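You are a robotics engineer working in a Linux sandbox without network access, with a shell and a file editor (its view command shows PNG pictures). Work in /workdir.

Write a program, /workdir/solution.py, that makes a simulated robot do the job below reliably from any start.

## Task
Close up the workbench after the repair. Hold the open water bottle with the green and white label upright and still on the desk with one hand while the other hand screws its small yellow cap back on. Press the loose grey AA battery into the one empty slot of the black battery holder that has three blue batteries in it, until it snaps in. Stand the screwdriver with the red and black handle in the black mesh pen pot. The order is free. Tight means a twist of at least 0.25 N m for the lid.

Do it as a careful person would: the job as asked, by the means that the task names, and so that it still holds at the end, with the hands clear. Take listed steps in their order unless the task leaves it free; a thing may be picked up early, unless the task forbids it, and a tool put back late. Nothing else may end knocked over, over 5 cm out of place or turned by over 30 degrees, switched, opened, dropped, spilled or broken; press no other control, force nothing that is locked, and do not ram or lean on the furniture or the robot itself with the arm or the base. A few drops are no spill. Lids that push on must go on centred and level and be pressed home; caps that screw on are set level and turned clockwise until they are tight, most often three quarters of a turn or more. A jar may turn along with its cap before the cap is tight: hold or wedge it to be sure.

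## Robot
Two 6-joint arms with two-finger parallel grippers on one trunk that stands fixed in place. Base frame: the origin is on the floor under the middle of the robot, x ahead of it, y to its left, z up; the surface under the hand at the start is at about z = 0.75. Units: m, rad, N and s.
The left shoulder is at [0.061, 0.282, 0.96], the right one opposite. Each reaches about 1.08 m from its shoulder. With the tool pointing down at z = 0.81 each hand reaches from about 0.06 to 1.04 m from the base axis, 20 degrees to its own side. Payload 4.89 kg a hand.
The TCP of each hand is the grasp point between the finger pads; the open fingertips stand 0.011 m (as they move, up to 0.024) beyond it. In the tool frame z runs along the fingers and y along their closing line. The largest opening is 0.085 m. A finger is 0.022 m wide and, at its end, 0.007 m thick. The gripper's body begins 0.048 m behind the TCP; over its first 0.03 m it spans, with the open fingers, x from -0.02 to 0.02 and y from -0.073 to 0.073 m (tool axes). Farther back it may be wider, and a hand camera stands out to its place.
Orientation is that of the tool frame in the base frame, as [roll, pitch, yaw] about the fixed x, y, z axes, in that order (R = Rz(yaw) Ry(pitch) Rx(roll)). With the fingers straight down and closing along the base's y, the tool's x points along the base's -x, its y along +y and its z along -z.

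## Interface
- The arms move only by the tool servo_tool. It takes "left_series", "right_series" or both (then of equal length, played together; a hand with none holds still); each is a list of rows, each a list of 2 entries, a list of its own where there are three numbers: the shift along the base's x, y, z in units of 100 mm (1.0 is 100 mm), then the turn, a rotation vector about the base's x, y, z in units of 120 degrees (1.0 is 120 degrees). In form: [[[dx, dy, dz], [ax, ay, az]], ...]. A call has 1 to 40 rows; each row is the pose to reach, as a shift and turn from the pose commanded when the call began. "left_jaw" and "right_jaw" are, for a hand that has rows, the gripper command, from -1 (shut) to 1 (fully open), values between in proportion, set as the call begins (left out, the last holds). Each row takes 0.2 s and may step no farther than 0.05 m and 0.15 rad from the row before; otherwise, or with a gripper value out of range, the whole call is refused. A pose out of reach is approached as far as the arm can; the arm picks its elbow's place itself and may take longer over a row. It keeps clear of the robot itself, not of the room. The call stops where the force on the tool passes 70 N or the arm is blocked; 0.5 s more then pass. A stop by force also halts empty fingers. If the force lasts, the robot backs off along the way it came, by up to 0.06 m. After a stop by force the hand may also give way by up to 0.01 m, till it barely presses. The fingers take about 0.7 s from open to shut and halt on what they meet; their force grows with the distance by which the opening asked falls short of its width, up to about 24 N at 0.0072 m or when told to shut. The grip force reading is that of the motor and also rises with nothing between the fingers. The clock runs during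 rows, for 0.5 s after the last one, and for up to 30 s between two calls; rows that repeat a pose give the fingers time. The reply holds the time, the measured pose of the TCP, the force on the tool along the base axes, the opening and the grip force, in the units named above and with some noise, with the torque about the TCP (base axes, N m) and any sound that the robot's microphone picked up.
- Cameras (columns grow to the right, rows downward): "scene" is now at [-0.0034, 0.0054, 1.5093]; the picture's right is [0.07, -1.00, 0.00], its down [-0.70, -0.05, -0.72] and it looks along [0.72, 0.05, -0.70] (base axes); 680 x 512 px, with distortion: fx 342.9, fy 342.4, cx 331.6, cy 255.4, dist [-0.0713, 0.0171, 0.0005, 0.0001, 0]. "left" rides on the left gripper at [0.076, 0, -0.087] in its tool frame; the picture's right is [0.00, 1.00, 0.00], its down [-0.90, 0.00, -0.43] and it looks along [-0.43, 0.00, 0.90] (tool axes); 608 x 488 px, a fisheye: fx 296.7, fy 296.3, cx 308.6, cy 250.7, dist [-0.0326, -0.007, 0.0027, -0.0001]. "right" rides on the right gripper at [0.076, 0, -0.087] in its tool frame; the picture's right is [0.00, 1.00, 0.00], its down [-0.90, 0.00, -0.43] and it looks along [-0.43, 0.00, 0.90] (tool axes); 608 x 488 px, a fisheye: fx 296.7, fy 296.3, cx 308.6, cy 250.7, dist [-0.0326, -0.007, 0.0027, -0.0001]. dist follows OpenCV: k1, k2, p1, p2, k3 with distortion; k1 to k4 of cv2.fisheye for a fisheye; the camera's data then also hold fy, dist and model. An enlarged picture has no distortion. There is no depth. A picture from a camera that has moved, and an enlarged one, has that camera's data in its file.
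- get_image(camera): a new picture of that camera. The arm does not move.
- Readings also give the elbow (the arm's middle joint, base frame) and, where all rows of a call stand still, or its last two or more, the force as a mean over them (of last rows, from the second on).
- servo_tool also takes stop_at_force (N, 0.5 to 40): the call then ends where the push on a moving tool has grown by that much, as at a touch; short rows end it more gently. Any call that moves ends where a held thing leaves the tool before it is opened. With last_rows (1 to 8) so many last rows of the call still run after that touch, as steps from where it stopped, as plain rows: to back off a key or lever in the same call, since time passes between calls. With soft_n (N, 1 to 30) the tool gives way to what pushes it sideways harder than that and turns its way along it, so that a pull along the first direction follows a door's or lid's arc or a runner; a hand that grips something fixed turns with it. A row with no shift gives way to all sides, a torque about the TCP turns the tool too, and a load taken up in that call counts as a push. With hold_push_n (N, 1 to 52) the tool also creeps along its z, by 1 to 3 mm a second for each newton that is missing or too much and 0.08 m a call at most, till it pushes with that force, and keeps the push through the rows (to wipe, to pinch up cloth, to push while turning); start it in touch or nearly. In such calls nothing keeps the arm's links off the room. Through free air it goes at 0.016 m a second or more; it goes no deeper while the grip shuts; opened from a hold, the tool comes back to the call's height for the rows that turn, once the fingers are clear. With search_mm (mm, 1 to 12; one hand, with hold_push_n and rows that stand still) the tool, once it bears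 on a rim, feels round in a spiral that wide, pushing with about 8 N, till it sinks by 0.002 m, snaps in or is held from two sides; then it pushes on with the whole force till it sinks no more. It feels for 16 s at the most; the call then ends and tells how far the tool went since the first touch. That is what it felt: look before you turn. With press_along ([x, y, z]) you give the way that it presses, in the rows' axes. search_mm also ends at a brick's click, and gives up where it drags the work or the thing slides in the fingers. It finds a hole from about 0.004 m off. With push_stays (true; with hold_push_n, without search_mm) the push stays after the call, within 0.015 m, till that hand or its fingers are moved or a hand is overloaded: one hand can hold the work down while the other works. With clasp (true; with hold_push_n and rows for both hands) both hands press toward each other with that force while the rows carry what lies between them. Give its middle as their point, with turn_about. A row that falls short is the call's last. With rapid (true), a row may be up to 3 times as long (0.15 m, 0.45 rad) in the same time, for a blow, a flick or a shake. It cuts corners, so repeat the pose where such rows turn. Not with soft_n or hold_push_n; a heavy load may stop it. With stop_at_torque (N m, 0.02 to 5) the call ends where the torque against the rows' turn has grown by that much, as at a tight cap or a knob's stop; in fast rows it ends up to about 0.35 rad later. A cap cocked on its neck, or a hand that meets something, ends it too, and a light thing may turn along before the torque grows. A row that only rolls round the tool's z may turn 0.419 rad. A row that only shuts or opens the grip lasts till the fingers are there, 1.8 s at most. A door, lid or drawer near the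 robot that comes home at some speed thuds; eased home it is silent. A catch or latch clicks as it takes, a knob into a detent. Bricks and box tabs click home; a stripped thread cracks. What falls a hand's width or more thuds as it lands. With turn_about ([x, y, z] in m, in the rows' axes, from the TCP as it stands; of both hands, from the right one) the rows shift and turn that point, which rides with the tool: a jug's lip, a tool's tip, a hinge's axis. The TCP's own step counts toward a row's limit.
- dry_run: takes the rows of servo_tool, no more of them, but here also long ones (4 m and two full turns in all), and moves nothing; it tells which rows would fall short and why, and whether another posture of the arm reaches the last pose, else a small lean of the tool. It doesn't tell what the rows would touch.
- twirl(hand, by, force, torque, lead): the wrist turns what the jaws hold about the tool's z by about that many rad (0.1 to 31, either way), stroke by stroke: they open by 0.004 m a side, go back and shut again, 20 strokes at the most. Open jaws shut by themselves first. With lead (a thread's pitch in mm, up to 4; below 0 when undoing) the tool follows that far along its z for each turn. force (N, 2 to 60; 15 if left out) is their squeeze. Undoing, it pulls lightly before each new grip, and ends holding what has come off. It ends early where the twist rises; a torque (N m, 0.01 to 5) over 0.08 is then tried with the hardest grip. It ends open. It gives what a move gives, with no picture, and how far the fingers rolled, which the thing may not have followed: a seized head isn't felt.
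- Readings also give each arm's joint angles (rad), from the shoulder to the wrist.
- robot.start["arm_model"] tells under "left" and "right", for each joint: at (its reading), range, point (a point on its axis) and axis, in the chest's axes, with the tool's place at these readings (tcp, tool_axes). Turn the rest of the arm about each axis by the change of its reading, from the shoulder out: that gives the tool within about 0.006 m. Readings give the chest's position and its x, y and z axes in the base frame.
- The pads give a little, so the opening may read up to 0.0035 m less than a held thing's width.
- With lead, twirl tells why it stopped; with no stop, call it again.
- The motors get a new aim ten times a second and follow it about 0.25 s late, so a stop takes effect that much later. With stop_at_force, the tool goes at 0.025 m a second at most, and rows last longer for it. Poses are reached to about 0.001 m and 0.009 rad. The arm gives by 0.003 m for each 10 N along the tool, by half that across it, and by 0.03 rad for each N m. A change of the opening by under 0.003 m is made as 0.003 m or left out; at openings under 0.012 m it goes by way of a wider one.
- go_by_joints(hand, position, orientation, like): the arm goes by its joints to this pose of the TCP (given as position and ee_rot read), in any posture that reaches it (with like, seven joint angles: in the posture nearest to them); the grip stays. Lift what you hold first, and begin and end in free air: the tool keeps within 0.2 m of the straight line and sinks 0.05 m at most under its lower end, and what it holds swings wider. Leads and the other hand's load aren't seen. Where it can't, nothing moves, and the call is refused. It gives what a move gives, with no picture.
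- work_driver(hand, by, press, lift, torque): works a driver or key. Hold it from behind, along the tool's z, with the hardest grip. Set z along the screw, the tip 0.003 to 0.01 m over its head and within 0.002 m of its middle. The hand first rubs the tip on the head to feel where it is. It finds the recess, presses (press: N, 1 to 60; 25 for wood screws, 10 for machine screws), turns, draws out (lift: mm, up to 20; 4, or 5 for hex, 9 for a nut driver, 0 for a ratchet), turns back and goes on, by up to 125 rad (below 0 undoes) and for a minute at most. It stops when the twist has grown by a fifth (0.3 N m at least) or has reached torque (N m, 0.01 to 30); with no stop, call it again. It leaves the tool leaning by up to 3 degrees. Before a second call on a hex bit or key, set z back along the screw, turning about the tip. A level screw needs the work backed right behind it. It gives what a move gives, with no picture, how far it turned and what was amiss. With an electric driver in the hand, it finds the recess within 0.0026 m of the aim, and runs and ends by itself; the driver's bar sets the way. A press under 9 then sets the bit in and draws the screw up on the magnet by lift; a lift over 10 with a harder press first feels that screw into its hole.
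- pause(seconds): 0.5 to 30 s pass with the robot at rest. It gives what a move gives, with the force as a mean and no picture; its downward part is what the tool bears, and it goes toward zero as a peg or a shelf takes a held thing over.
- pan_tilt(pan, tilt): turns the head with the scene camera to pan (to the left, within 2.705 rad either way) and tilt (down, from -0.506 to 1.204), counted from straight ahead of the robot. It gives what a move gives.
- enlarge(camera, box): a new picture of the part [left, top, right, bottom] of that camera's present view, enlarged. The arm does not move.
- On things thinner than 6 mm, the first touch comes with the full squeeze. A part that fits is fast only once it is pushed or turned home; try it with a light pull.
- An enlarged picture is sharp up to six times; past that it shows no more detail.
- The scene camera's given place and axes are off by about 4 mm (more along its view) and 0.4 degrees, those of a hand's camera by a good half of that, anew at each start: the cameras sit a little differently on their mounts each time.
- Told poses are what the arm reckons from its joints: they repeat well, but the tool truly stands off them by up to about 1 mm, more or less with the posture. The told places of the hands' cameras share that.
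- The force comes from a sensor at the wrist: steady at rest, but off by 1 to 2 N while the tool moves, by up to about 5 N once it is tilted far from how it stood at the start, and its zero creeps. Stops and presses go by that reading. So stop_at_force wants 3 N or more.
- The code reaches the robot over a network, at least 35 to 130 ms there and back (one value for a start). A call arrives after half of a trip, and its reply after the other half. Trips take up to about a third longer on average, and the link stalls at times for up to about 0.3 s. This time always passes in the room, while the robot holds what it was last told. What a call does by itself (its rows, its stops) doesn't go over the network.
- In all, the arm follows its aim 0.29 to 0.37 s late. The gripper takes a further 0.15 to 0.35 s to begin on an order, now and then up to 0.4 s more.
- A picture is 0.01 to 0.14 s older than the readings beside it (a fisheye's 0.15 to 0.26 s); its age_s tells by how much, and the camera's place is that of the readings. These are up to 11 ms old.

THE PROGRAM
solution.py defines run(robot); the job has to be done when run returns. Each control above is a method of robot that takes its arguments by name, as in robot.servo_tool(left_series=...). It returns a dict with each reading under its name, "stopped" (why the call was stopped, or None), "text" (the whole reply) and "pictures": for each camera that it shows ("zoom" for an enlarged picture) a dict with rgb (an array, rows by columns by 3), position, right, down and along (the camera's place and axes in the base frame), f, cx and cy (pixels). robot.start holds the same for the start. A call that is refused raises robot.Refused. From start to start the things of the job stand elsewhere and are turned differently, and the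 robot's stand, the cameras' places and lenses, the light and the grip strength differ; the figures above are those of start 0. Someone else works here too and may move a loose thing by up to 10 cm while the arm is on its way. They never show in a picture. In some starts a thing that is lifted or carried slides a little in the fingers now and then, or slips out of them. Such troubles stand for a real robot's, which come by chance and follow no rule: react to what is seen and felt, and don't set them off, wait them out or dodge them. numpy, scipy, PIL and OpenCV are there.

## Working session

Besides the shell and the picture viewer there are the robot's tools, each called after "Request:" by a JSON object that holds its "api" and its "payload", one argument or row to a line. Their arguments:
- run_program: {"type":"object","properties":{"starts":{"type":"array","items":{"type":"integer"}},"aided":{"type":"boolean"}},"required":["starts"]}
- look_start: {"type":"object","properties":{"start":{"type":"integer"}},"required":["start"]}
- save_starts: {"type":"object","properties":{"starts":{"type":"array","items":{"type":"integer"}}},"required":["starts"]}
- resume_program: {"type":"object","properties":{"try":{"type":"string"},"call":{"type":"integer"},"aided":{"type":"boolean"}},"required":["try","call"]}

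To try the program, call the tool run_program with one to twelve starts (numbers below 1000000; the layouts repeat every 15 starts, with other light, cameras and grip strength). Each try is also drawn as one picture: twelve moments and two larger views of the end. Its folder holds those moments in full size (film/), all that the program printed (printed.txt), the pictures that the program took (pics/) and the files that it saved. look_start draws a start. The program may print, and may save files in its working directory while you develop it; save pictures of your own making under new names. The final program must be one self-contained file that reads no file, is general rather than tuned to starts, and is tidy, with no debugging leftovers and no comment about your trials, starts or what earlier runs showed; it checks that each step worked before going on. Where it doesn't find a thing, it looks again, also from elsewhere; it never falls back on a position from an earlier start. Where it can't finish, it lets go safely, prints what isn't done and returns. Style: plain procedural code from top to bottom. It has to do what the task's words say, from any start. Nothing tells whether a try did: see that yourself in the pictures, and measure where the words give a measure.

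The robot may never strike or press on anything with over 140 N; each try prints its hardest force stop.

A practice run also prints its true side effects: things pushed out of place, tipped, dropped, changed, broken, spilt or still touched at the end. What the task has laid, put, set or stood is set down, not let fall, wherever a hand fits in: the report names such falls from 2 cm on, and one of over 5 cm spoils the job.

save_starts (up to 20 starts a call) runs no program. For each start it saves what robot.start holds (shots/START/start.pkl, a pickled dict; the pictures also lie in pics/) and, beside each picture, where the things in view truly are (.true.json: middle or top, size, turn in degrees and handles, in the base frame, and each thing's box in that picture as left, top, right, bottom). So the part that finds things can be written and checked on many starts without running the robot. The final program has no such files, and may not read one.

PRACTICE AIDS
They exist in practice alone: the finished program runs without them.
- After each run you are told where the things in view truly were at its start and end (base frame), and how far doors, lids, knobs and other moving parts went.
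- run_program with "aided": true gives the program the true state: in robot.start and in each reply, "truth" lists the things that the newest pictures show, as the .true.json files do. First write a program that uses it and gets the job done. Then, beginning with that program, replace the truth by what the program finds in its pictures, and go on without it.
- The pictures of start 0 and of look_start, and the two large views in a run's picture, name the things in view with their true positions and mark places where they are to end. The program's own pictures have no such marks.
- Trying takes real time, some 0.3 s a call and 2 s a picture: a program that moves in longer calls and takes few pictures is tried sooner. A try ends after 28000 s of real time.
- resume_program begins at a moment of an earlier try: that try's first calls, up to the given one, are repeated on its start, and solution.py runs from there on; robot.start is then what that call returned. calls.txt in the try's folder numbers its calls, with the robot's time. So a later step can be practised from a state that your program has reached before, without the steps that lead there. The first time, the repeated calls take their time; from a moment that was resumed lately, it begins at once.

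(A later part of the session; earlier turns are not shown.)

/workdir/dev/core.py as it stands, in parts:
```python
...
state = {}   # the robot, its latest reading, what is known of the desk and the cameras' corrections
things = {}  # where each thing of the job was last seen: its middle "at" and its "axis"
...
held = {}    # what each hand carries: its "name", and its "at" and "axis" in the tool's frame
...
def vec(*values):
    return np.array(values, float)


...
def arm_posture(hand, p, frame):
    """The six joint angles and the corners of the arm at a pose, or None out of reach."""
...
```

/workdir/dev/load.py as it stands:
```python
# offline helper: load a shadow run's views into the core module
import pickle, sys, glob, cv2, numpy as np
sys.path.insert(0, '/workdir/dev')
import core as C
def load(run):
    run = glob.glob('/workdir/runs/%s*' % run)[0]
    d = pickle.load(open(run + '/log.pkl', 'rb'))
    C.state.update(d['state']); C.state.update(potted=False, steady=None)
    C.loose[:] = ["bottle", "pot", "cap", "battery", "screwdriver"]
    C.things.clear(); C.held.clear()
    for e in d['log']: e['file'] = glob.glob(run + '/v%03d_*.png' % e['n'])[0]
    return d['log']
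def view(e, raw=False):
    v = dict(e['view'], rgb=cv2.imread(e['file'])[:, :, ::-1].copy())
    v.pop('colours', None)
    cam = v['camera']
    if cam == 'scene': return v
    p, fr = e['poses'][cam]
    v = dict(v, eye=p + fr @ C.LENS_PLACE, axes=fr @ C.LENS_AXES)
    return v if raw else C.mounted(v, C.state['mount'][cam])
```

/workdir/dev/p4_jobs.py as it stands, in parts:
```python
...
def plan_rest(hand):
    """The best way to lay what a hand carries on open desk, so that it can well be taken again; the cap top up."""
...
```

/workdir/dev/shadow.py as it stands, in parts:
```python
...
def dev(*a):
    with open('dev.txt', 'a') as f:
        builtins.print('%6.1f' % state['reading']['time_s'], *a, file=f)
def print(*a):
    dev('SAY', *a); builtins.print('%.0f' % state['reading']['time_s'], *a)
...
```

```bash
cd /workdir; cat > dev/win.sh <<'EOF'
#!/bin/sh
# win.sh run from to : the shadow log between two times
awk -v a=$2 -v b=$3 '$1>=a && $1<=b' runs/$1/dev.txt | grep -v -E "grain_m|force on the tool changed" | sed -e 's/np.float64//g; s/array//g; s/  */ /g; s/stopped: stopped in//' | cut -c1-${4:-135}
EOF
chmod +x dev/win.sh; echo 37; dev/win.sh 020_start37 280 360 | grep -v reach.0.27; dev/win.sh 020_start37 480 520;  grep -E " (3[1-4][0-9]|5[01][0-9])\.[0-9] s" runs/020_start37/calls.txt | tr '\n' ';'; echo; echo 38; dev/win.sh 020_start38 300 680 | grep -v -E "reach.0.27|plan_pot|find.*(pot|capped)"
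```

```text
37
 285.2 TRUE MOVE cap [0.296, 0.178, 0.988] seen at 162 -> [0.296, 0.179, 0.96] 33.0 0
 285.2 find v25 l capped reach 0.010 sure 2.05 err [0.2 0. ] 0.0
 285.2 find v25 l battery reach 0.010 sure 2.06 err [0.4 0.6] 0.0
 285.2 plan_grasp ('left', 'room 0.013', ([ 0. , -0.87, -0.5 ]), ([ 0. , -0.5 , 0.87]))
 295.7 find v26 l battery reach 0.008 sure 1.37 err [-0.6 1. ] -0.8
 299.7 find v27 l battery reach 0.008 sure 1.44 err [-0.2 0.4] 0.0
 302.9 feel_towards (False, ([-0.1, 0.1, 0.2]), 'tip', (2.1), 'held', None)
 306.4 follow v29 battery slid [ 0. 0. -0.1] -0.1 deg roll 0 q 0.96 elev -0.1 err [-0.4 0.6 0. ] tilt 1 at [0.371, 0.18, 0.782]
 306.4 plan_rest ('left', 'room 0.018', ([-0. , -0.87, -0.5 ]), ([-0. , -0.5 , 0.87]))
 332.0 servo_tool ['the left forearm leant on something, up to 78 N', 'hardest press of base, trunk or arm so far: 76 N', 'stops so far
 332.0 feel_towards (True, ([ 0.7, -0.8, 24.9]), 'tip', (11.4), 'held', (17.4))
 333.5 servo_tool ['the left forearm leant on something, up to 28 N', 'hardest press of base, trunk or arm so far: 76 N', 'stops so far
 334.9 servo_tool ['the left forearm leant on something, up to 24 N', 'hardest press of base, trunk or arm so far: 76 N', 'stops so far
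 336.8 servo_tool ['the left forearm leant on something, up to 22 N', 'hardest press of base, trunk or arm so far: 76 N', 'stops so far
 336.8 put_down DONE cpu 51
 338.1 servo_tool ['hardest press of base, trunk or arm so far: 76 N', 'stops so far: 1']
 343.4 servo_tool ['hardest press of base, trunk or arm so far: 76 N', 'stops so far: 1']
 343.4 SAY Could not yet fit the battery: the left hand fell short.
 349.7 servo_tool ['hardest press of base, trunk or arm so far: 76 N', 'stops so far: 1']
 353.1 servo_tool ['hardest press of base, trunk or arm so far: 76 N', 'stops so far: 1']
 354.6 servo_tool ['hardest press of base, trunk or arm so far: 76 N', 'stops so far: 1']
 357.7 servo_tool ['hardest press of base, trunk or arm so far: 76 N', 'stops so far: 1']
 482.4 feel_towards (True, ([ 0.8, 0.2, 18.4]), 'tip', (114.4), 'held', (77.7))
 482.4 find v46 l pot reach 0.008 sure 1.01 err [-0.1 0.5] 0.0
 484.1 servo_tool ['hardest press of base, trunk or arm so far: 76 N', 'stops so far: 1']
 485.7 servo_tool ['hardest press of base, trunk or arm so far: 76 N', 'stops so far: 1']
 487.8 servo_tool ['hardest press of base, trunk or arm so far: 76 N', 'stops so far: 1']
 487.8 TRUE MOVE screwdriver [0.382, -0.44, 0.825] seen at 482 -> [0.371, -0.449, 0.816] 45.0 58
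 487.8 red_over_pot True
 487.8 stand_screwdriver DONE cpu 110
 493.6 servo_tool ['hardest press of base, trunk or arm so far: 76 N', 'stops so far: 1']
 496.1 servo_tool ['hardest press of base, trunk or arm so far: 76 N', 'stops so far: 1']
 502.4 servo_tool ['hardest press of base, trunk or arm so far: 76 N', 'stops so far: 1']
 508.6 servo_tool ['hardest press of base, trunk or arm so far: 76 N', 'stops so far: 1']
 509.7 servo_tool ['hardest press of base, trunk or arm so far: 76 N', 'stops so far: 1']
 510.7 servo_tool ['hardest press of base, trunk or arm so far: 76 N', 'stops so far: 1']
 516.8 servo_tool ['hardest press of base, trunk or arm so far: 76 N', 'stops so far: 1']
 516.8 SAY Could not yet fit the battery: row 1 steps farther than a row can; nothing moved.
130 316.0 s servo_tool;131 322.3 s servo_tool;132 327.4 s servo_tool;133 332.0 s servo_tool;134 333.5 s servo_tool;135 334.9 s servo_tool;136 336.8 s servo_tool;137 338.1 s servo_tool;138 343.4 s servo_tool;139 349.7 s servo_tool;189 502.4 s servo_tool;190 508.6 s servo_tool;191 509.7 s servo_tool;192 510.7 s servo_tool;193 516.8 s servo_tool;
38
 300.6 feel_towards (False, ([-0.2, -0.5, -1.1]), 'tip', (2.5), 'held', None)
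 303.9 follow v28 battery slid [-0.1 0. 0.1] -0.1 deg roll -0 q 0.96 elev 0.1 err [-2. 0.1 0. ] tilt 1 at [0.421, 0.18, 0.783]
 303.9 rim_darkness 0.47
 309.6 servo_tool ['heard: thud', 'stopped in row 12 (left hand): the held thing left the tool; the commanded pose is now the']
 309.6 SAY Could not yet fit the battery: the left hand was  row 12 (left hand): the held thing left the tool; the commanded pose is no
 318.6 TRUE MOVE battery [0.421, 0.18, 0.783] seen at 304 -> [0.421, 0.18, 0.757] -90.0 93
 343.5 plan_grasp ('left', 'room 0.015', ([ 0., 0., -1.]), ([-0.47, 0.88, 0. ]))
 343.5 plan_grasp ('right', 'room 0.015', ([ 0., 0., -1.]), ([ 0.47, -0.88, 0. ]))
 372.2 find v36 r screwdriver reach 0.010 sure 2.49 err [-0.4 4.6] -1.6
 372.2 plan_grasp ('right', 'room 0.014', ([ 0., 0., -1.]), ([ 0.48, -0.88, 0. ]))
 380.8 find v37 r screwdriver reach 0.008 sure 1.94 err [-1.2 1.8] -1.7
 385.5 find v38 r screwdriver reach 0.008 sure 2.26 err [-2.4 4. ] -1.7
 390.9 feel_towards (False, ([-0.1, -0.4, -0.5]), 'tip', (3.7), 'held', None)
 394.4 follow v40 screwdriver slid [ 0.1 0. -0.3] 0.3 deg roll -0 q 0.98 elev 0.3 err [-4.5 0.3 0. ] tilt 0 at [0.277, -0.225, 0.785]
 404.3 SAY Could not yet stand the screwdriver in the pot: the screwdriver has shifted too far in the fingers.
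 410.6 plan_rest ('right', 'room 0.030', ([ 0., 0., -1.]), ([-0., -1., -0.]))
 420.5 feel_towards (True, ([ 0.4, -0.4, 17.5]), 'tip', (4.4), 'held', (12.6))
 425.3 put_down DONE cpu 87
 433.7 TRUE MOVE screwdriver [0.294, -0.542, 1.09] seen at 404 -> [0.404, -0.464, 0.759] 92.0 0
 493.7 find v50 l battery reach 0.010 sure 1.85 err [1.6 0.2] 0.8
 493.7 plan_grasp ('left', 'room 0.024', ([ 0., 0., -1.]), ([-0.01, 1. , 0. ]))
 499.3 find v51 l battery reach 0.008 sure 1.45 err [ 2. -2.] 0.0
 502.1 find v52 l battery reach 0.008 sure 1.34 err [ 1.4 -2. ] 0.0
 505.4 feel_towards (False, ([ 0.1, 0.2, -0.6]), 'tip', (3.1), 'held', None)
 508.9 follow v54 battery slid [0.1 0. 0.1] 0.1 deg roll 1 q 0.94 elev -0.1 err [-1.9 0.4 0.7] tilt 91 at [0.422, 0.18, 0.782]
 508.9 rim_darkness 0.5
 515.8 servo_tool ['heard: thud', 'stopped in row 16 (left hand): the held thing left the tool; the commanded pose is now the']
 515.8 SAY Could not yet fit the battery: the left hand was  row 16 (left hand): the held thing left the tool; the commanded pose is no
 524.1 TRUE MOVE battery [0.422, 0.18, 0.782] seen at 509 -> [0.463, 0.136, 0.757] 99.0 56
 548.8 plan_grasp ('left', 'room 0.016', ([ 0.01, -0.42, -0.91]), ([-0.03, 0.91, -0.42]))
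 548.8 plan_grasp ('right', 'room 0.030', ([ 0.02, -0.64, -0.77]), ([ 0.02, -0.77, 0.64]))
 579.4 find v62 r screwdriver reach 0.010 sure 2.65 err [0.4 3.6] -0.3
 579.4 plan_grasp ('right', 'room 0.030', ([ 0.02, -0.64, -0.77]), ([ 0.02, -0.77, 0.64]))
 589.6 find v63 r screwdriver reach 0.008 sure 1.90 err [-1.2 2.8] -0.3
 596.2 find v64 r screwdriver reach 0.008 sure 2.02 err [-1.2 3. ] -0.3
 601.4 feel_towards (False, ([ 0.8, 0.1, -0.1]), 'tip', (3.2), 'held', None)
 604.9 follow v66 screwdriver slid [-0. 0. 0.] -0.0 deg roll 0 q 0.99 elev -0.1 err [-2.3 0.2 -2.4] tilt 0 at [0.404, -0.465, 0.784]
 616.1 follow v68 screwdriver slid [-3. 0. 3.7] -3.8 deg roll -6 q 0.93 elev -43.7 err [-2.1 0.4 -2. ] tilt 45 at [0.28, -0.527, 1.049]
 629.4 follow v69 screwdriver slid [-3.3 0. 4.2] -4.3 deg roll -7 q 0.93 elev -78.0 err [-3.2 -0.6 -1.2] tilt 80 at [0.283, -0.48, 0.94
 642.0 feel_towards (True, ([ 0. , 0.5, 17.9]), 'tip', (118.8), 'held', (77.2))
 647.4 TRUE MOVE screwdriver [0.285, -0.48, 0.825] seen at 642 -> [0.282, -0.487, 0.816] 94.0 58
 647.4 red_over_pot True
 647.4 stand_screwdriver DONE cpu 178
 670.0 find v73 l battery reach 0.010 sure 1.86 err [2.4 0.2] -179.8
 670.0 plan_grasp ('left', 'room -0.018', ([ 0., 0., -1.]), ([-0.16, 0.99, 0. ]))
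 670.0 SAY Could not yet fit the battery: there is no room to take the battery.
```

```bash
cd /workdir && ls runs/020_start37/film; python - <<'EOF'
import sys; sys.path.insert(0,'/workdir/dev')
from load import *
L=load('020_start37')
for e in L[25:34]: print(e['n'],e['tag'],e['time'],np.round(e['poses']['left'][0],3),np.round(e['poses']['left'][1][:,2],2), e['true']['battery']['centre'])
print(C.state['back'])
EOF
head -c 600 runs/020_start37/calls.txt | head -3
```

```text
00_0s.png
01_28s.png
02_54s.png
03_98s.png
04_124s.png
05_160s.png
06_221s.png
07_281s.png
08_353s.png
09_438s.png
10_550s.png
11_694s.png
25 look_down 285.2 [0.37 0.18 1.11] [-0. -0. -1.] [0.37, 0.18, 0.757]
26 sight 295.7 [0.37  0.277 0.812] [-0.   -0.87 -0.5 ] [0.37, 0.18, 0.757]
27 sight 299.7 [0.37  0.23  0.785] [-0.02 -0.87 -0.5 ] [0.37, 0.18, 0.757]
28 close_view 304.6 [0.37  0.208 0.773] [-0.   -0.87 -0.5 ] [0.37, 0.18, 0.757]
29 close_view 306.4 [0.37  0.207 0.797] [-0.   -0.87 -0.5 ] [0.371, 0.18, 0.782]
30 look_down 357.7 [0.316 0.228 1.11 ] [-0.  0. -1.] [0.371, 0.18, 0.782]
31 look_down 360.9 [0.316 0.07  1.11 ] [-0.  0. -1.] [0.371, 0.18, 0.782]
32 look_down 363.4 [ 0.317 -0.088  1.11 ] [-0.  0. -1.] [0.371, 0.18, 0.782]
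33 look_down 373.7 [0.459 0.36  1.15 ] [-0.  0. -1.] [0.371, 0.18, 0.782]
0.46599999999999997
1 1.9 s servo_tool
2 4.5 s servo_tool
3 6.4 s servo_tool
```

View /workdir/runs/020_start37/film.png

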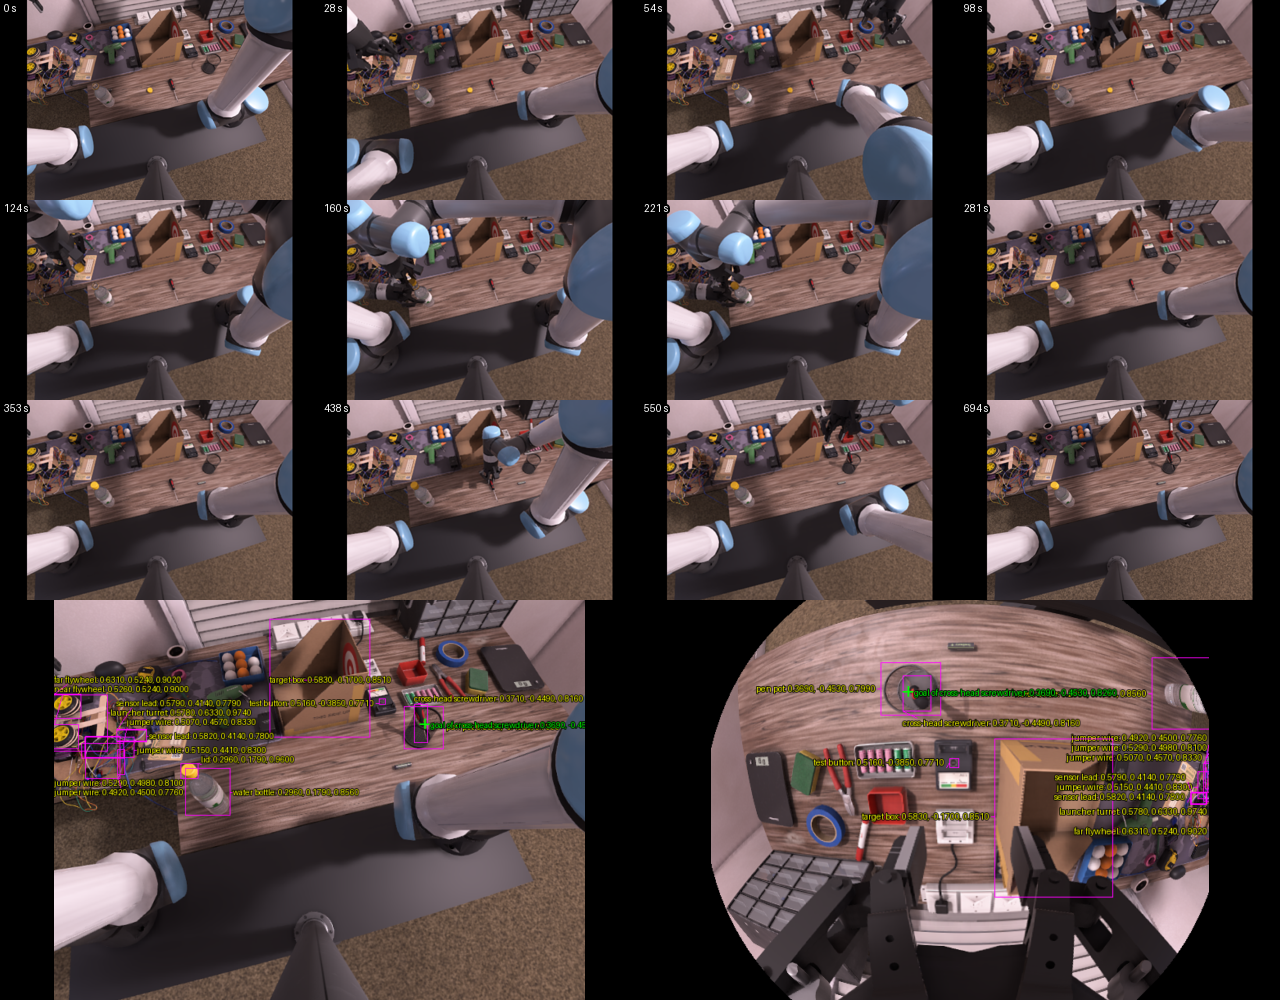

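```bash
cd /workdir && cat > /tmp/w/r1.py <<'EOF'
import sys; sys.path.insert(0,'/workdir/dev')
from load import *
from scipy.spatial.transform import Rotation
L=load('020_start37'); e=L[29]
def setr(e):
    C.state['reading']={}
    for h in C.HANDS:
        C.state['reading'].update({h+'_position':e['poses'][h][0],h+'_ee_rot':Rotation.from_matrix(e['poses'][h][1]).as_euler('xyz'),h+'_opening':e['opening'][h]})
setr(e); C.held.update(e['held'])
C.things.update(bottle=dict(at=C.vec(.297,.179,.95),axis=C.UP),pot=dict(at=C.vec(.369,-.453,.8),axis=C.UP),screwdriver=dict(at=C.vec(.28,-.195,.76),axis=C.vec(-1,0,0)))
print(np.round(np.array(C.state['bare'])[:,:2],2).tolist())
w,room,poses=C.plan_rest('left'); print(room,np.round(poses[0][0],3))
j,c=C.arm_posture('left',*poses[0]); print(np.round(j,2)); print(np.round(c,3))
EOF
python /tmp/w/r1.py; grep -h "leant" runs/*/dev.txt | cut -c1-200 | sort | uniq | head; grep -n "TRUE MOVE battery" runs/020_start37/dev.txt | cut -c1-150
```

```text
[[0.28, -0.7], [0.31, -0.7], [0.34, -0.7], [0.37, -0.7], [0.4, -0.7], [0.34, -0.67], [0.37, -0.67], [0.4, -0.67], [0.37, -0.64], [0.4, -0.64], [0.37, -0.61], [0.4, -0.61], [0.34, -0.58], [0.4, -0.58], [0.25, -0.43], [0.25, -0.4], [0.25, -0.37], [0.28, -0.37], [0.25, -0.34], [0.28, -0.34], [0.31, -0.34], [0.25, -0.31], [0.28, -0.31], [0.31, -0.31], [0.34, -0.31], [0.37, -0.31], [0.25, -0.28], [0.28, -0.28], [0.31, -0.28], [0.34, -0.28], [0.37, -0.28], [0.4, -0.28], [0.4, -0.25], [0.4, -0.13], [0.4, -0.1], [0.4, -0.07], [0.4, -0.04], [0.25, 0.02], [0.37, 0.02], [0.31, 0.05], [0.34, 0.05], [0.37, 0.05], [0.34, 0.08], [0.37, 0.08]]
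0.01867275518238032 [ 0.28  -0.343  0.773]
[0.97 1.05 1.69 3.7  1.05 2.81]
[[ 0.06   0.42   0.96 ]
 [-0.051  0.343  0.96 ]
 [ 0.159  0.04   1.172]
 [ 0.27   0.117  1.172]
 [ 0.358 -0.01   0.812]
 [ 0.247 -0.087  0.812]
 [ 0.28  -0.133  0.894]]
 332.0     servo_tool ['the left forearm leant on something, up to 78 N', 'hardest press of base, trunk or arm so far: 76 N', 'stops so far: 1', 'stopped in row 21 (left hand): the arm was blocked (fo
 333.5     servo_tool ['the left forearm leant on something, up to 28 N', 'hardest press of base, trunk or arm so far: 76 N', 'stops so far: 1']
 334.9     servo_tool ['the left forearm leant on something, up to 24 N', 'hardest press of base, trunk or arm so far: 76 N', 'stops so far: 1']
 336.8     servo_tool ['the left forearm leant on something, up to 22 N', 'hardest press of base, trunk or arm so far: 76 N', 'stops so far: 1']
```

View /workdir/runs/020_start37/film/05_160s.png

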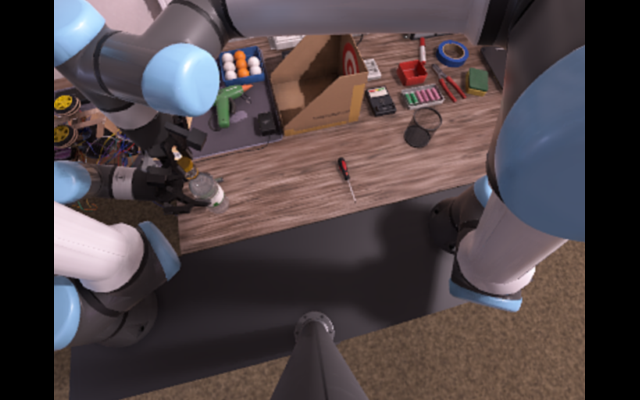

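```bash
cd /workdir && wc -l dev/p*.py && cat dev/p1_base.py
```

```text
  369 dev/p1_base.py
  117 dev/p2_cam.py
  103 dev/p3_aided.py
  169 dev/p3_look.py
  176 dev/p3_see.py
   80 dev/p3_track.py
  526 dev/p4_jobs.py
 1540 total
"""Close up the workbench: cap the bottle, fit the battery, stand the screwdriver in the pot."""

import cv2
import numpy as np
from scipy.optimize import least_squares
from scipy.spatial.transform import Rotation

# ---------------------------------------------------------------- sizes (m) and state

HANDS = ("left", "right")
SIDE = {"left": 1.0, "right": -1.0}
OTHER = {"left": "right", "right": "left"}
UP = np.array([0.0, 0.0, 1.0])
FULL_OPENING = 0.085
JOINT_LOW = np.array([-2.967, -1.658, 0.035, -1.152, 0.0, -3.054])
JOINT_HIGH = np.array([2.967, 1.955, 2.862, 4.765, 2.967, 3.054])

BOTTLE_RADIUS, BOTTLE_HEIGHT = 0.032, 0.213
CAP_RADIUS, CAP_HEIGHT = 0.016, 0.013
CELL_RADIUS, CELL_LENGTH = 0.0072, 0.050
HOLDER_HEIGHT, SLOT_PITCH = 0.020, 0.0149
POT_RADIUS, POT_HEIGHT = 0.040, 0.098
DRIVER_LENGTH, HANDLE_RADIUS = 0.144, 0.0095
CLUTTER_HEIGHT = 0.21

state = {}   # the robot, its latest reading, what is known of the desk and the cameras' corrections
things = {}  # where each thing of the job was last seen: its middle "at" and its "axis"
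loose = []   # the things that still stand or lie free on the desk
held = {}    # what each hand carries: its "name", and its "at" and "axis" in the tool's frame


def require(condition, complaint):
    if not condition:
        raise RuntimeError(complaint)


# ---------------------------------------------------------------- geometry


def vec(*values):
    return np.array(values, float)


def unit(v):
    return v / np.linalg.norm(v)


def heading(angle):
    return vec(np.cos(angle), np.sin(angle), 0.0)


def bearing(v):
    return np.arctan2(v[1], v[0])


def level_distance(a, b):
    return np.linalg.norm((a - b)[:2])


def at_height(point, height):
    """The point over or under the given one that lies this high above the desk."""
    return vec(point[0], point[1], state["desk"] + height)


def turn(axis, angle):
    return Rotation.from_rotvec(axis * angle).as_matrix()


def tool_frame(camera_side, lean=0.0):
    """Fingers down with the camera toward a bearing; a positive lean lifts the camera's side."""
    x = heading(camera_side) * np.cos(lean) + UP * np.sin(lean)
    z = heading(camera_side) * np.sin(lean) - UP * np.cos(lean)
    return np.column_stack([x, np.cross(z, x), z])


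def finger_reach(opening):
    """How far the fingertips stand beyond the TCP; the linkage pushes them out as it shuts."""
    return 0.024 - 0.92 * (0.057 - np.sqrt(0.057 ** 2 - (opening / 2 - 0.005) ** 2))


# ---------------------------------------------------------------- the arms and their clearance


def arm_posture(hand, p, frame):
    """The six joint angles and the corners of the arm at a pose, or None out of reach."""
    s, along = SIDE[hand], frame[:, 2]
    shoulder = vec(0.06, 0.42 * s, 0.96)
    wrist = p - 0.242 * along
    spread = level_distance(wrist, shoulder)
    if spread < 0.14:
        return None
    swing = bearing(wrist - shoulder) + s * np.arcsin(0.134 / spread)
    ahead, across = heading(swing), heading(swing + np.pi / 2)
    pitch = np.arctan2(-along @ ahead, -along[2])
    link = ahead * np.cos(pitch) - UP * np.sin(pitch)
    fore = wrist - 0.1 * link + 0.134 * s * across
    out, rise = (fore - shoulder) @ ahead, fore[2] - shoulder[2]
    fold = (out ** 2 + rise ** 2 - 0.425 ** 2 - 0.392 ** 2) / (2 * 0.425 * 0.392)
    if abs(fold) > 1:
        return None
    bend = np.arccos(fold)
    lift = np.arctan2(out, rise) - np.arctan2(0.392 * np.sin(bend), 0.425 + 0.392 * np.cos(bend))
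    joints = vec(-s * swing, lift, bend, lift + bend - pitch,
                 np.arccos(np.clip(-s * along @ across, -1, 1)),
                 np.arctan2(-s * link @ frame[:, 1], -link @ frame[:, 0]))
    elbow = shoulder + 0.425 * (ahead * np.sin(lift) + UP * np.cos(lift))
    inward = -0.135 * s * across
    return joints, [shoulder, shoulder + inward, elbow + inward, elbow, fore, fore + inward, wrist]


def frame_of(hand, joints):
    """The tool's orientation at these joint angles."""
    s = SIDE[hand]
    return (turn(UP, -s * joints[0]) @ turn(vec(0, 1, 0), joints[1] + joints[2] - joints[3])
            @ turn(vec(s, 0, 0), joints[4] - np.pi / 2) @ turn(UP, s * joints[5]) @ tool_frame(np.pi))


def hand_balls(p, frame, opening):
    """The fingers (first four rows), gripper, camera and wrist as rows of x, y, z and radius."""
    half = opening / 2
    balls = [[x, s * (half + 0.003), finger_reach(opening) - 0.007, 0.007]
             for s in (1, -1) for x in (0.005, -0.005)]
    for s in (1, -1):
        balls += [[0, s * (half + 0.008), -0.008, 0.014], [0, s * (half + 0.014), -0.030, 0.020],
                  [0, s * (0.036 + 0.4 * half), -0.052, 0.020], [0, s * (0.046 + 0.2 * half), -0.070, 0.020],
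                  [0, s * 0.018, -0.078, 0.030]]
    balls += [[0, 0, z, 0.041] for z in np.arange(-0.105, -0.27, -0.026)]
    balls += [[0.082, 0, -0.101, 0.026], [0.055, 0, -0.120, 0.016]]
    balls = np.array(balls, float)
    balls[:, :3] = p + balls[:, :3] @ frame.T
    return balls


def arm_balls(corners):
    """The links between the corners as rows of x, y, z and radius, from the shoulder out."""
    links = zip(corners, corners[1:], (0.06, 0.052, 0.057, 0.041, 0.043, 0.043), (3, 10, 3, 11, 4, 3))
    return np.vstack([np.c_[np.linspace(a, b, count), np.full(count, radius)] for a, b, radius, count in links])


def load_balls(hand, p, frame):
    """What a hand carries as rows of x, y, z and radius."""
    if hand not in held:
        return np.zeros((0, 4))
    half, radius = {"cap": (0.0, 0.018), "battery": (0.018, 0.009), "screwdriver": (0.063, 0.011)}[held[hand]["name"]]
    middles = held[hand]["at"] + np.linspace(-half, half, 7)[:, None] * held[hand]["axis"]
    return np.c_[p + middles @ frame.T, np.full(7, radius)]


def body_balls(hand, p, frame, opening):
    posture = arm_posture(hand, p, frame)
    links = [arm_balls(posture[1])] if posture else []
    return np.vstack([hand_balls(p, frame, opening), *links, load_balls(hand, p, frame)])


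def posts(ignore):
    """The loose things on the desk as upright cylinders: rows of x, y, radius and height."""
    shapes = {"bottle": [(0, 0.033, 0.15), (0, 0.027, 0.175), (0, 0.019, 0.219)],
              "pot": [(0, 0.042, 0.10)] + [(0, 0.06, 0.14)] * state["potted"], "cap": [(0, 0.017, 0.025)],
              "battery": [(along, 0.009, 0.015) for along in (-0.018, -0.006, 0.006, 0.018)],
              "screwdriver": [(along, 0.012, 0.02) for along in np.linspace(-0.063, 0.063, 8)]}
    rows = []
    for name, thing in things.items():
        if name in shapes and name not in ignore:
            for along, radius, height in shapes[name]:
                middle = thing["at"] + along * thing["axis"]
                rows.append([middle[0], middle[1], radius, height])
    return np.array(rows).reshape(-1, 4)


def gap_to_posts(balls, cylinders):
    out = np.linalg.norm(balls[:, None, :2] - cylinders[:, :2], axis=2) - cylinders[:, 2]
    over = balls[:, None, 2] - state["desk"] - cylinders[:, 3]
    gaps = np.hypot(np.maximum(out, 0), np.maximum(over, 0)) + np.minimum(np.maximum(out, over), 0)
    return np.min(gaps - balls[:, 3:], initial=1.0)


def gap_between(balls, others):
    return np.min(np.linalg.norm(balls[:, None, :3] - others[:, :3], axis=2) - balls[:, 3:] - others[:, 3])


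def surroundings(hand, ignore=()):
    """What a hand has to keep clear of: the loose things, the clutter behind them, the other arm."""
    other = OTHER[hand]
    return {"posts": posts(ignore), "back": state["back"],
            "other": body_balls(other, *pose(other), reading(other, "opening"))}


def clearance(hand, p, frame, opening, around):
    """The least room (m) that the arm has at a pose; closeness to a joint's limit counts as little room."""
    posture = arm_posture(hand, p, frame)
    if posture is None:
        return -1.0
    joints, corners = posture
    gripper, arm = hand_balls(p, frame, opening), arm_balls(corners)
    carried = load_balls(hand, p, frame)
    outer = np.vstack([gripper, arm[16:], carried])
    over_desk = outer[:, 2] - state["desk"]
    before, above = around["back"] - outer[:, 0], over_desk - CLUTTER_HEIGHT
    to_clutter = np.hypot(np.maximum(before, 0), np.maximum(above, 0)) + np.minimum(np.maximum(before, above), 0)
    stand = np.maximum(outer[:, 0] - 0.18, over_desk - 0.06)
    pedestal = np.array([[*corners[0][:2], 0.065, corners[0][2] + 0.06 - state["desk"]]])
    return min(0.25 * np.min(np.minimum(joints - JOINT_LOW, JOINT_HIGH - joints) - [0, 0, 0.03, 0.03, 0.2, 0.03]),
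               gap_to_posts(outer, around["posts"]),
               np.min(to_clutter - outer[:, 3]),
               np.min(stand - outer[:, 3]),
               np.min(gripper[14:, 2] - gripper[14:, 3]) - state["desk"],
               np.min(arm[:, 2] - arm[:, 3]) - state["desk"],
               gap_to_posts(np.vstack([gripper, arm[24:]]), pedestal),
               gap_between(np.vstack([gripper, arm[28:]]), arm[:10]),
               gap_between(gripper[:14], arm[16:27]),
               gap_between(gripper[-2:], arm[16:27]),
               gap_between(np.vstack([gripper, arm, carried]), around["other"]))


# ---------------------------------------------------------------- moving


def command(name, **arguments):
    reply = getattr(state["robot"], name)(**arguments)
    if "left_position" in reply:
        state["reading"] = reply
    return reply


def reading(hand, name):
    return np.array(state["reading"][hand + "_" + name], float)


def pose(hand):
    return reading(hand, "position"), Rotation.from_euler("xyz", reading(hand, "ee_rot")).as_matrix()


def play(hand, poses, **options):
    """Send poses as rows, in as many calls as it takes; the last reply tells of a stop."""
    for first in range(0, len(poses), 28):
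        p0, frame0 = pose(hand)
        rows = [[((p - p0) / 0.1).tolist(),
                 (Rotation.from_matrix(frame @ frame0.T).as_rotvec() / np.radians(120)).tolist()]
                for p, frame in poses[first:first + 28]]
        reply = command("servo_tool", **{hand + "_series": rows}, **options)
        if reply["stopped"]:
            break
    return reply


def straight(start, end, step):
    """Poses along the line between two poses, the end included."""
    spin = Rotation.from_matrix(end[1] @ start[1].T).as_rotvec()
    count = int(max(np.linalg.norm(end[0] - start[0]) / step, np.linalg.norm(spin) / 0.08)) + 1
    return [(start[0] + (end[0] - start[0]) * k / count, turn(spin, k / count) @ start[1])
            for k in range(1, count + 1)]


def sweep(hand, start, end, step):
    """Like straight, but the tool turns the way round that its joints allow."""
    postures = arm_posture(hand, *start), arm_posture(hand, *end)
    if None in postures:
        return None
    first, change = postures[0][0], postures[1][0] - postures[0][0]
    spin = abs(change[0]) + abs(change[1] + change[2] - change[3]) + abs(change[4]) + abs(change[5])
    count = int(max(np.linalg.norm(end[0] - start[0]) / step, spin / 0.1)) + 1
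    return [(start[0] + (end[0] - start[0]) * k / count, frame_of(hand, first + change * k / count))
            for k in range(1, count + 1)]


def move(hand, p, frame=None, step=0.02):
    """Go straight to a pose, and fail if something stops the arm."""
    end = (p, pose(hand)[1] if frame is None else frame)
    reply = play(hand, straight(pose(hand), end, step) + [end])
    require(not reply["stopped"], f"the {hand} hand was stopped: {reply['stopped']}")


def settle(hand, p, frame):
    """Go straight to a pose and trim away what the arm falls short of it."""
    for _ in range(3):
        move(hand, p, frame, step=0.012)
        here, facing = pose(hand)
        if np.linalg.norm(here - p) < 0.0006 and Rotation.from_matrix(facing @ frame.T).magnitude() < 0.008:
            break


def feel_towards(hand, p, force=4.0, step=0.002, frame=None):
    """Creep toward a point; True if the hand touched something on the way."""
    end = (p, pose(hand)[1] if frame is None else frame)
    return bool(play(hand, straight(pose(hand), end, step), stop_at_force=force)["stopped"])


def hold_still(hand, rows=3, **options):
    return command("servo_tool", **{hand + "_series": [[[0, 0, 0], [0, 0, 0]]] * rows}, **options)


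def set_jaw(hand, opening):
    """Ask for an opening; gives the one that the fingers reach."""
    hold_still(hand, 2, **{hand + "_jaw": float(np.clip(2 * opening / FULL_OPENING - 1, -1, 1))})
    return float(reading(hand, "opening"))


def in_reach(hand, spot, height):
    """The point this high over a spot, drawn toward the shoulder where the lifted arm could not get there."""
    shoulder = vec(0.06, 0.42 * SIDE[hand], 0.0)
    return at_height(shoulder + (spot - shoulder) * min(1.0, 0.79 / level_distance(spot, shoulder)), height)


def home_pose(hand):
    return vec(0.46, 0.36 * SIDE[hand], state["desk"] + 0.40), tool_frame(np.pi)


def route(hand, start, end, opening, around, step):
    """The lowest way between two poses that leaves enough room: its least room and its poses."""
    ends = [clearance(hand, *place, opening, around) for place in (start, end)]
    wanted = min(0.025, min(ends) - 0.003)
    best = (-np.inf, None)
    for by_home in (False, True):
        for height in (-np.inf, 0.10, 0.16, 0.22, 0.28, 0.34, 0.40):
            raised = [(vec(p[0], p[1], max(p[2], state["desk"] + height)), frame) for p, frame in (start, end)]
            stops = [start, raised[0]] + [home_pose(hand)] * by_home + [raised[1], end]
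            legs = [sweep(hand, a, b, step) for a, b in zip(stops, stops[1:]) if b[0] is not a[0]]
            if None in legs:
                continue
            poses = [place for leg in legs for place in leg]
            postures = [arm_posture(hand, *place) for place in [start] + poses]
            if None in postures or np.abs(np.diff([joints for joints, _ in postures], axis=0)).max() > 0.6:
                continue
            room = min(clearance(hand, *place, opening, around) for place in poses)
            if room >= wanted:
                return max(room, 0.0), poses
            if room > best[0]:
                best = (room, poses)
    return best


def travel(hand, p, frame, ignore=()):
    """Go to a pose round or over whatever stands in the way."""
    room, poses = route(hand, pose(hand), (p, frame), float(reading(hand, "opening")),
                        surroundings(hand, ignore), 0.02 if hand in held else 0.03)
    require(room >= 0, f"the {hand} hand has no clear way")
    reply = play(hand, poses + poses[-1:])
    require(not reply["stopped"], f"the {hand} hand was stopped: {reply['stopped']}")
    require(np.linalg.norm(pose(hand)[0] - p) < 0.01, f"the {hand} hand fell short")


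def go_home(hand):
    travel(hand, *home_pose(hand))


def withdraw(hand, distance):
    p, frame = pose(hand)
    move(hand, p - distance * frame[:, 2], step=0.012)


def choose(hand, options, opening, around):
    """Of options (cost, poses), the one that best trades room against cost: its worth, room and poses."""
    best = (-np.inf, -1.0, None)
    for cost, poses in sorted(options, key=lambda option: option[0]):
        room, worth = 0.03, 0.03 - cost
        for place in poses:
            if worth <= best[0]:
                break
            room = min(room, clearance(hand, *place, opening, around))
            worth = room - cost - (room <= 0)
        if worth > best[0]:
            best = (worth, room, poses)
    return best


def wrist_cost(hand, p, frame):
    """A slight liking for postures with the wrist near the middle of its range."""
    posture = arm_posture(hand, p, frame)
    return 1.0 if posture is None else 0.0005 * abs(posture[0][5]) + 0.002 * abs(np.cos(posture[0][4]))
```

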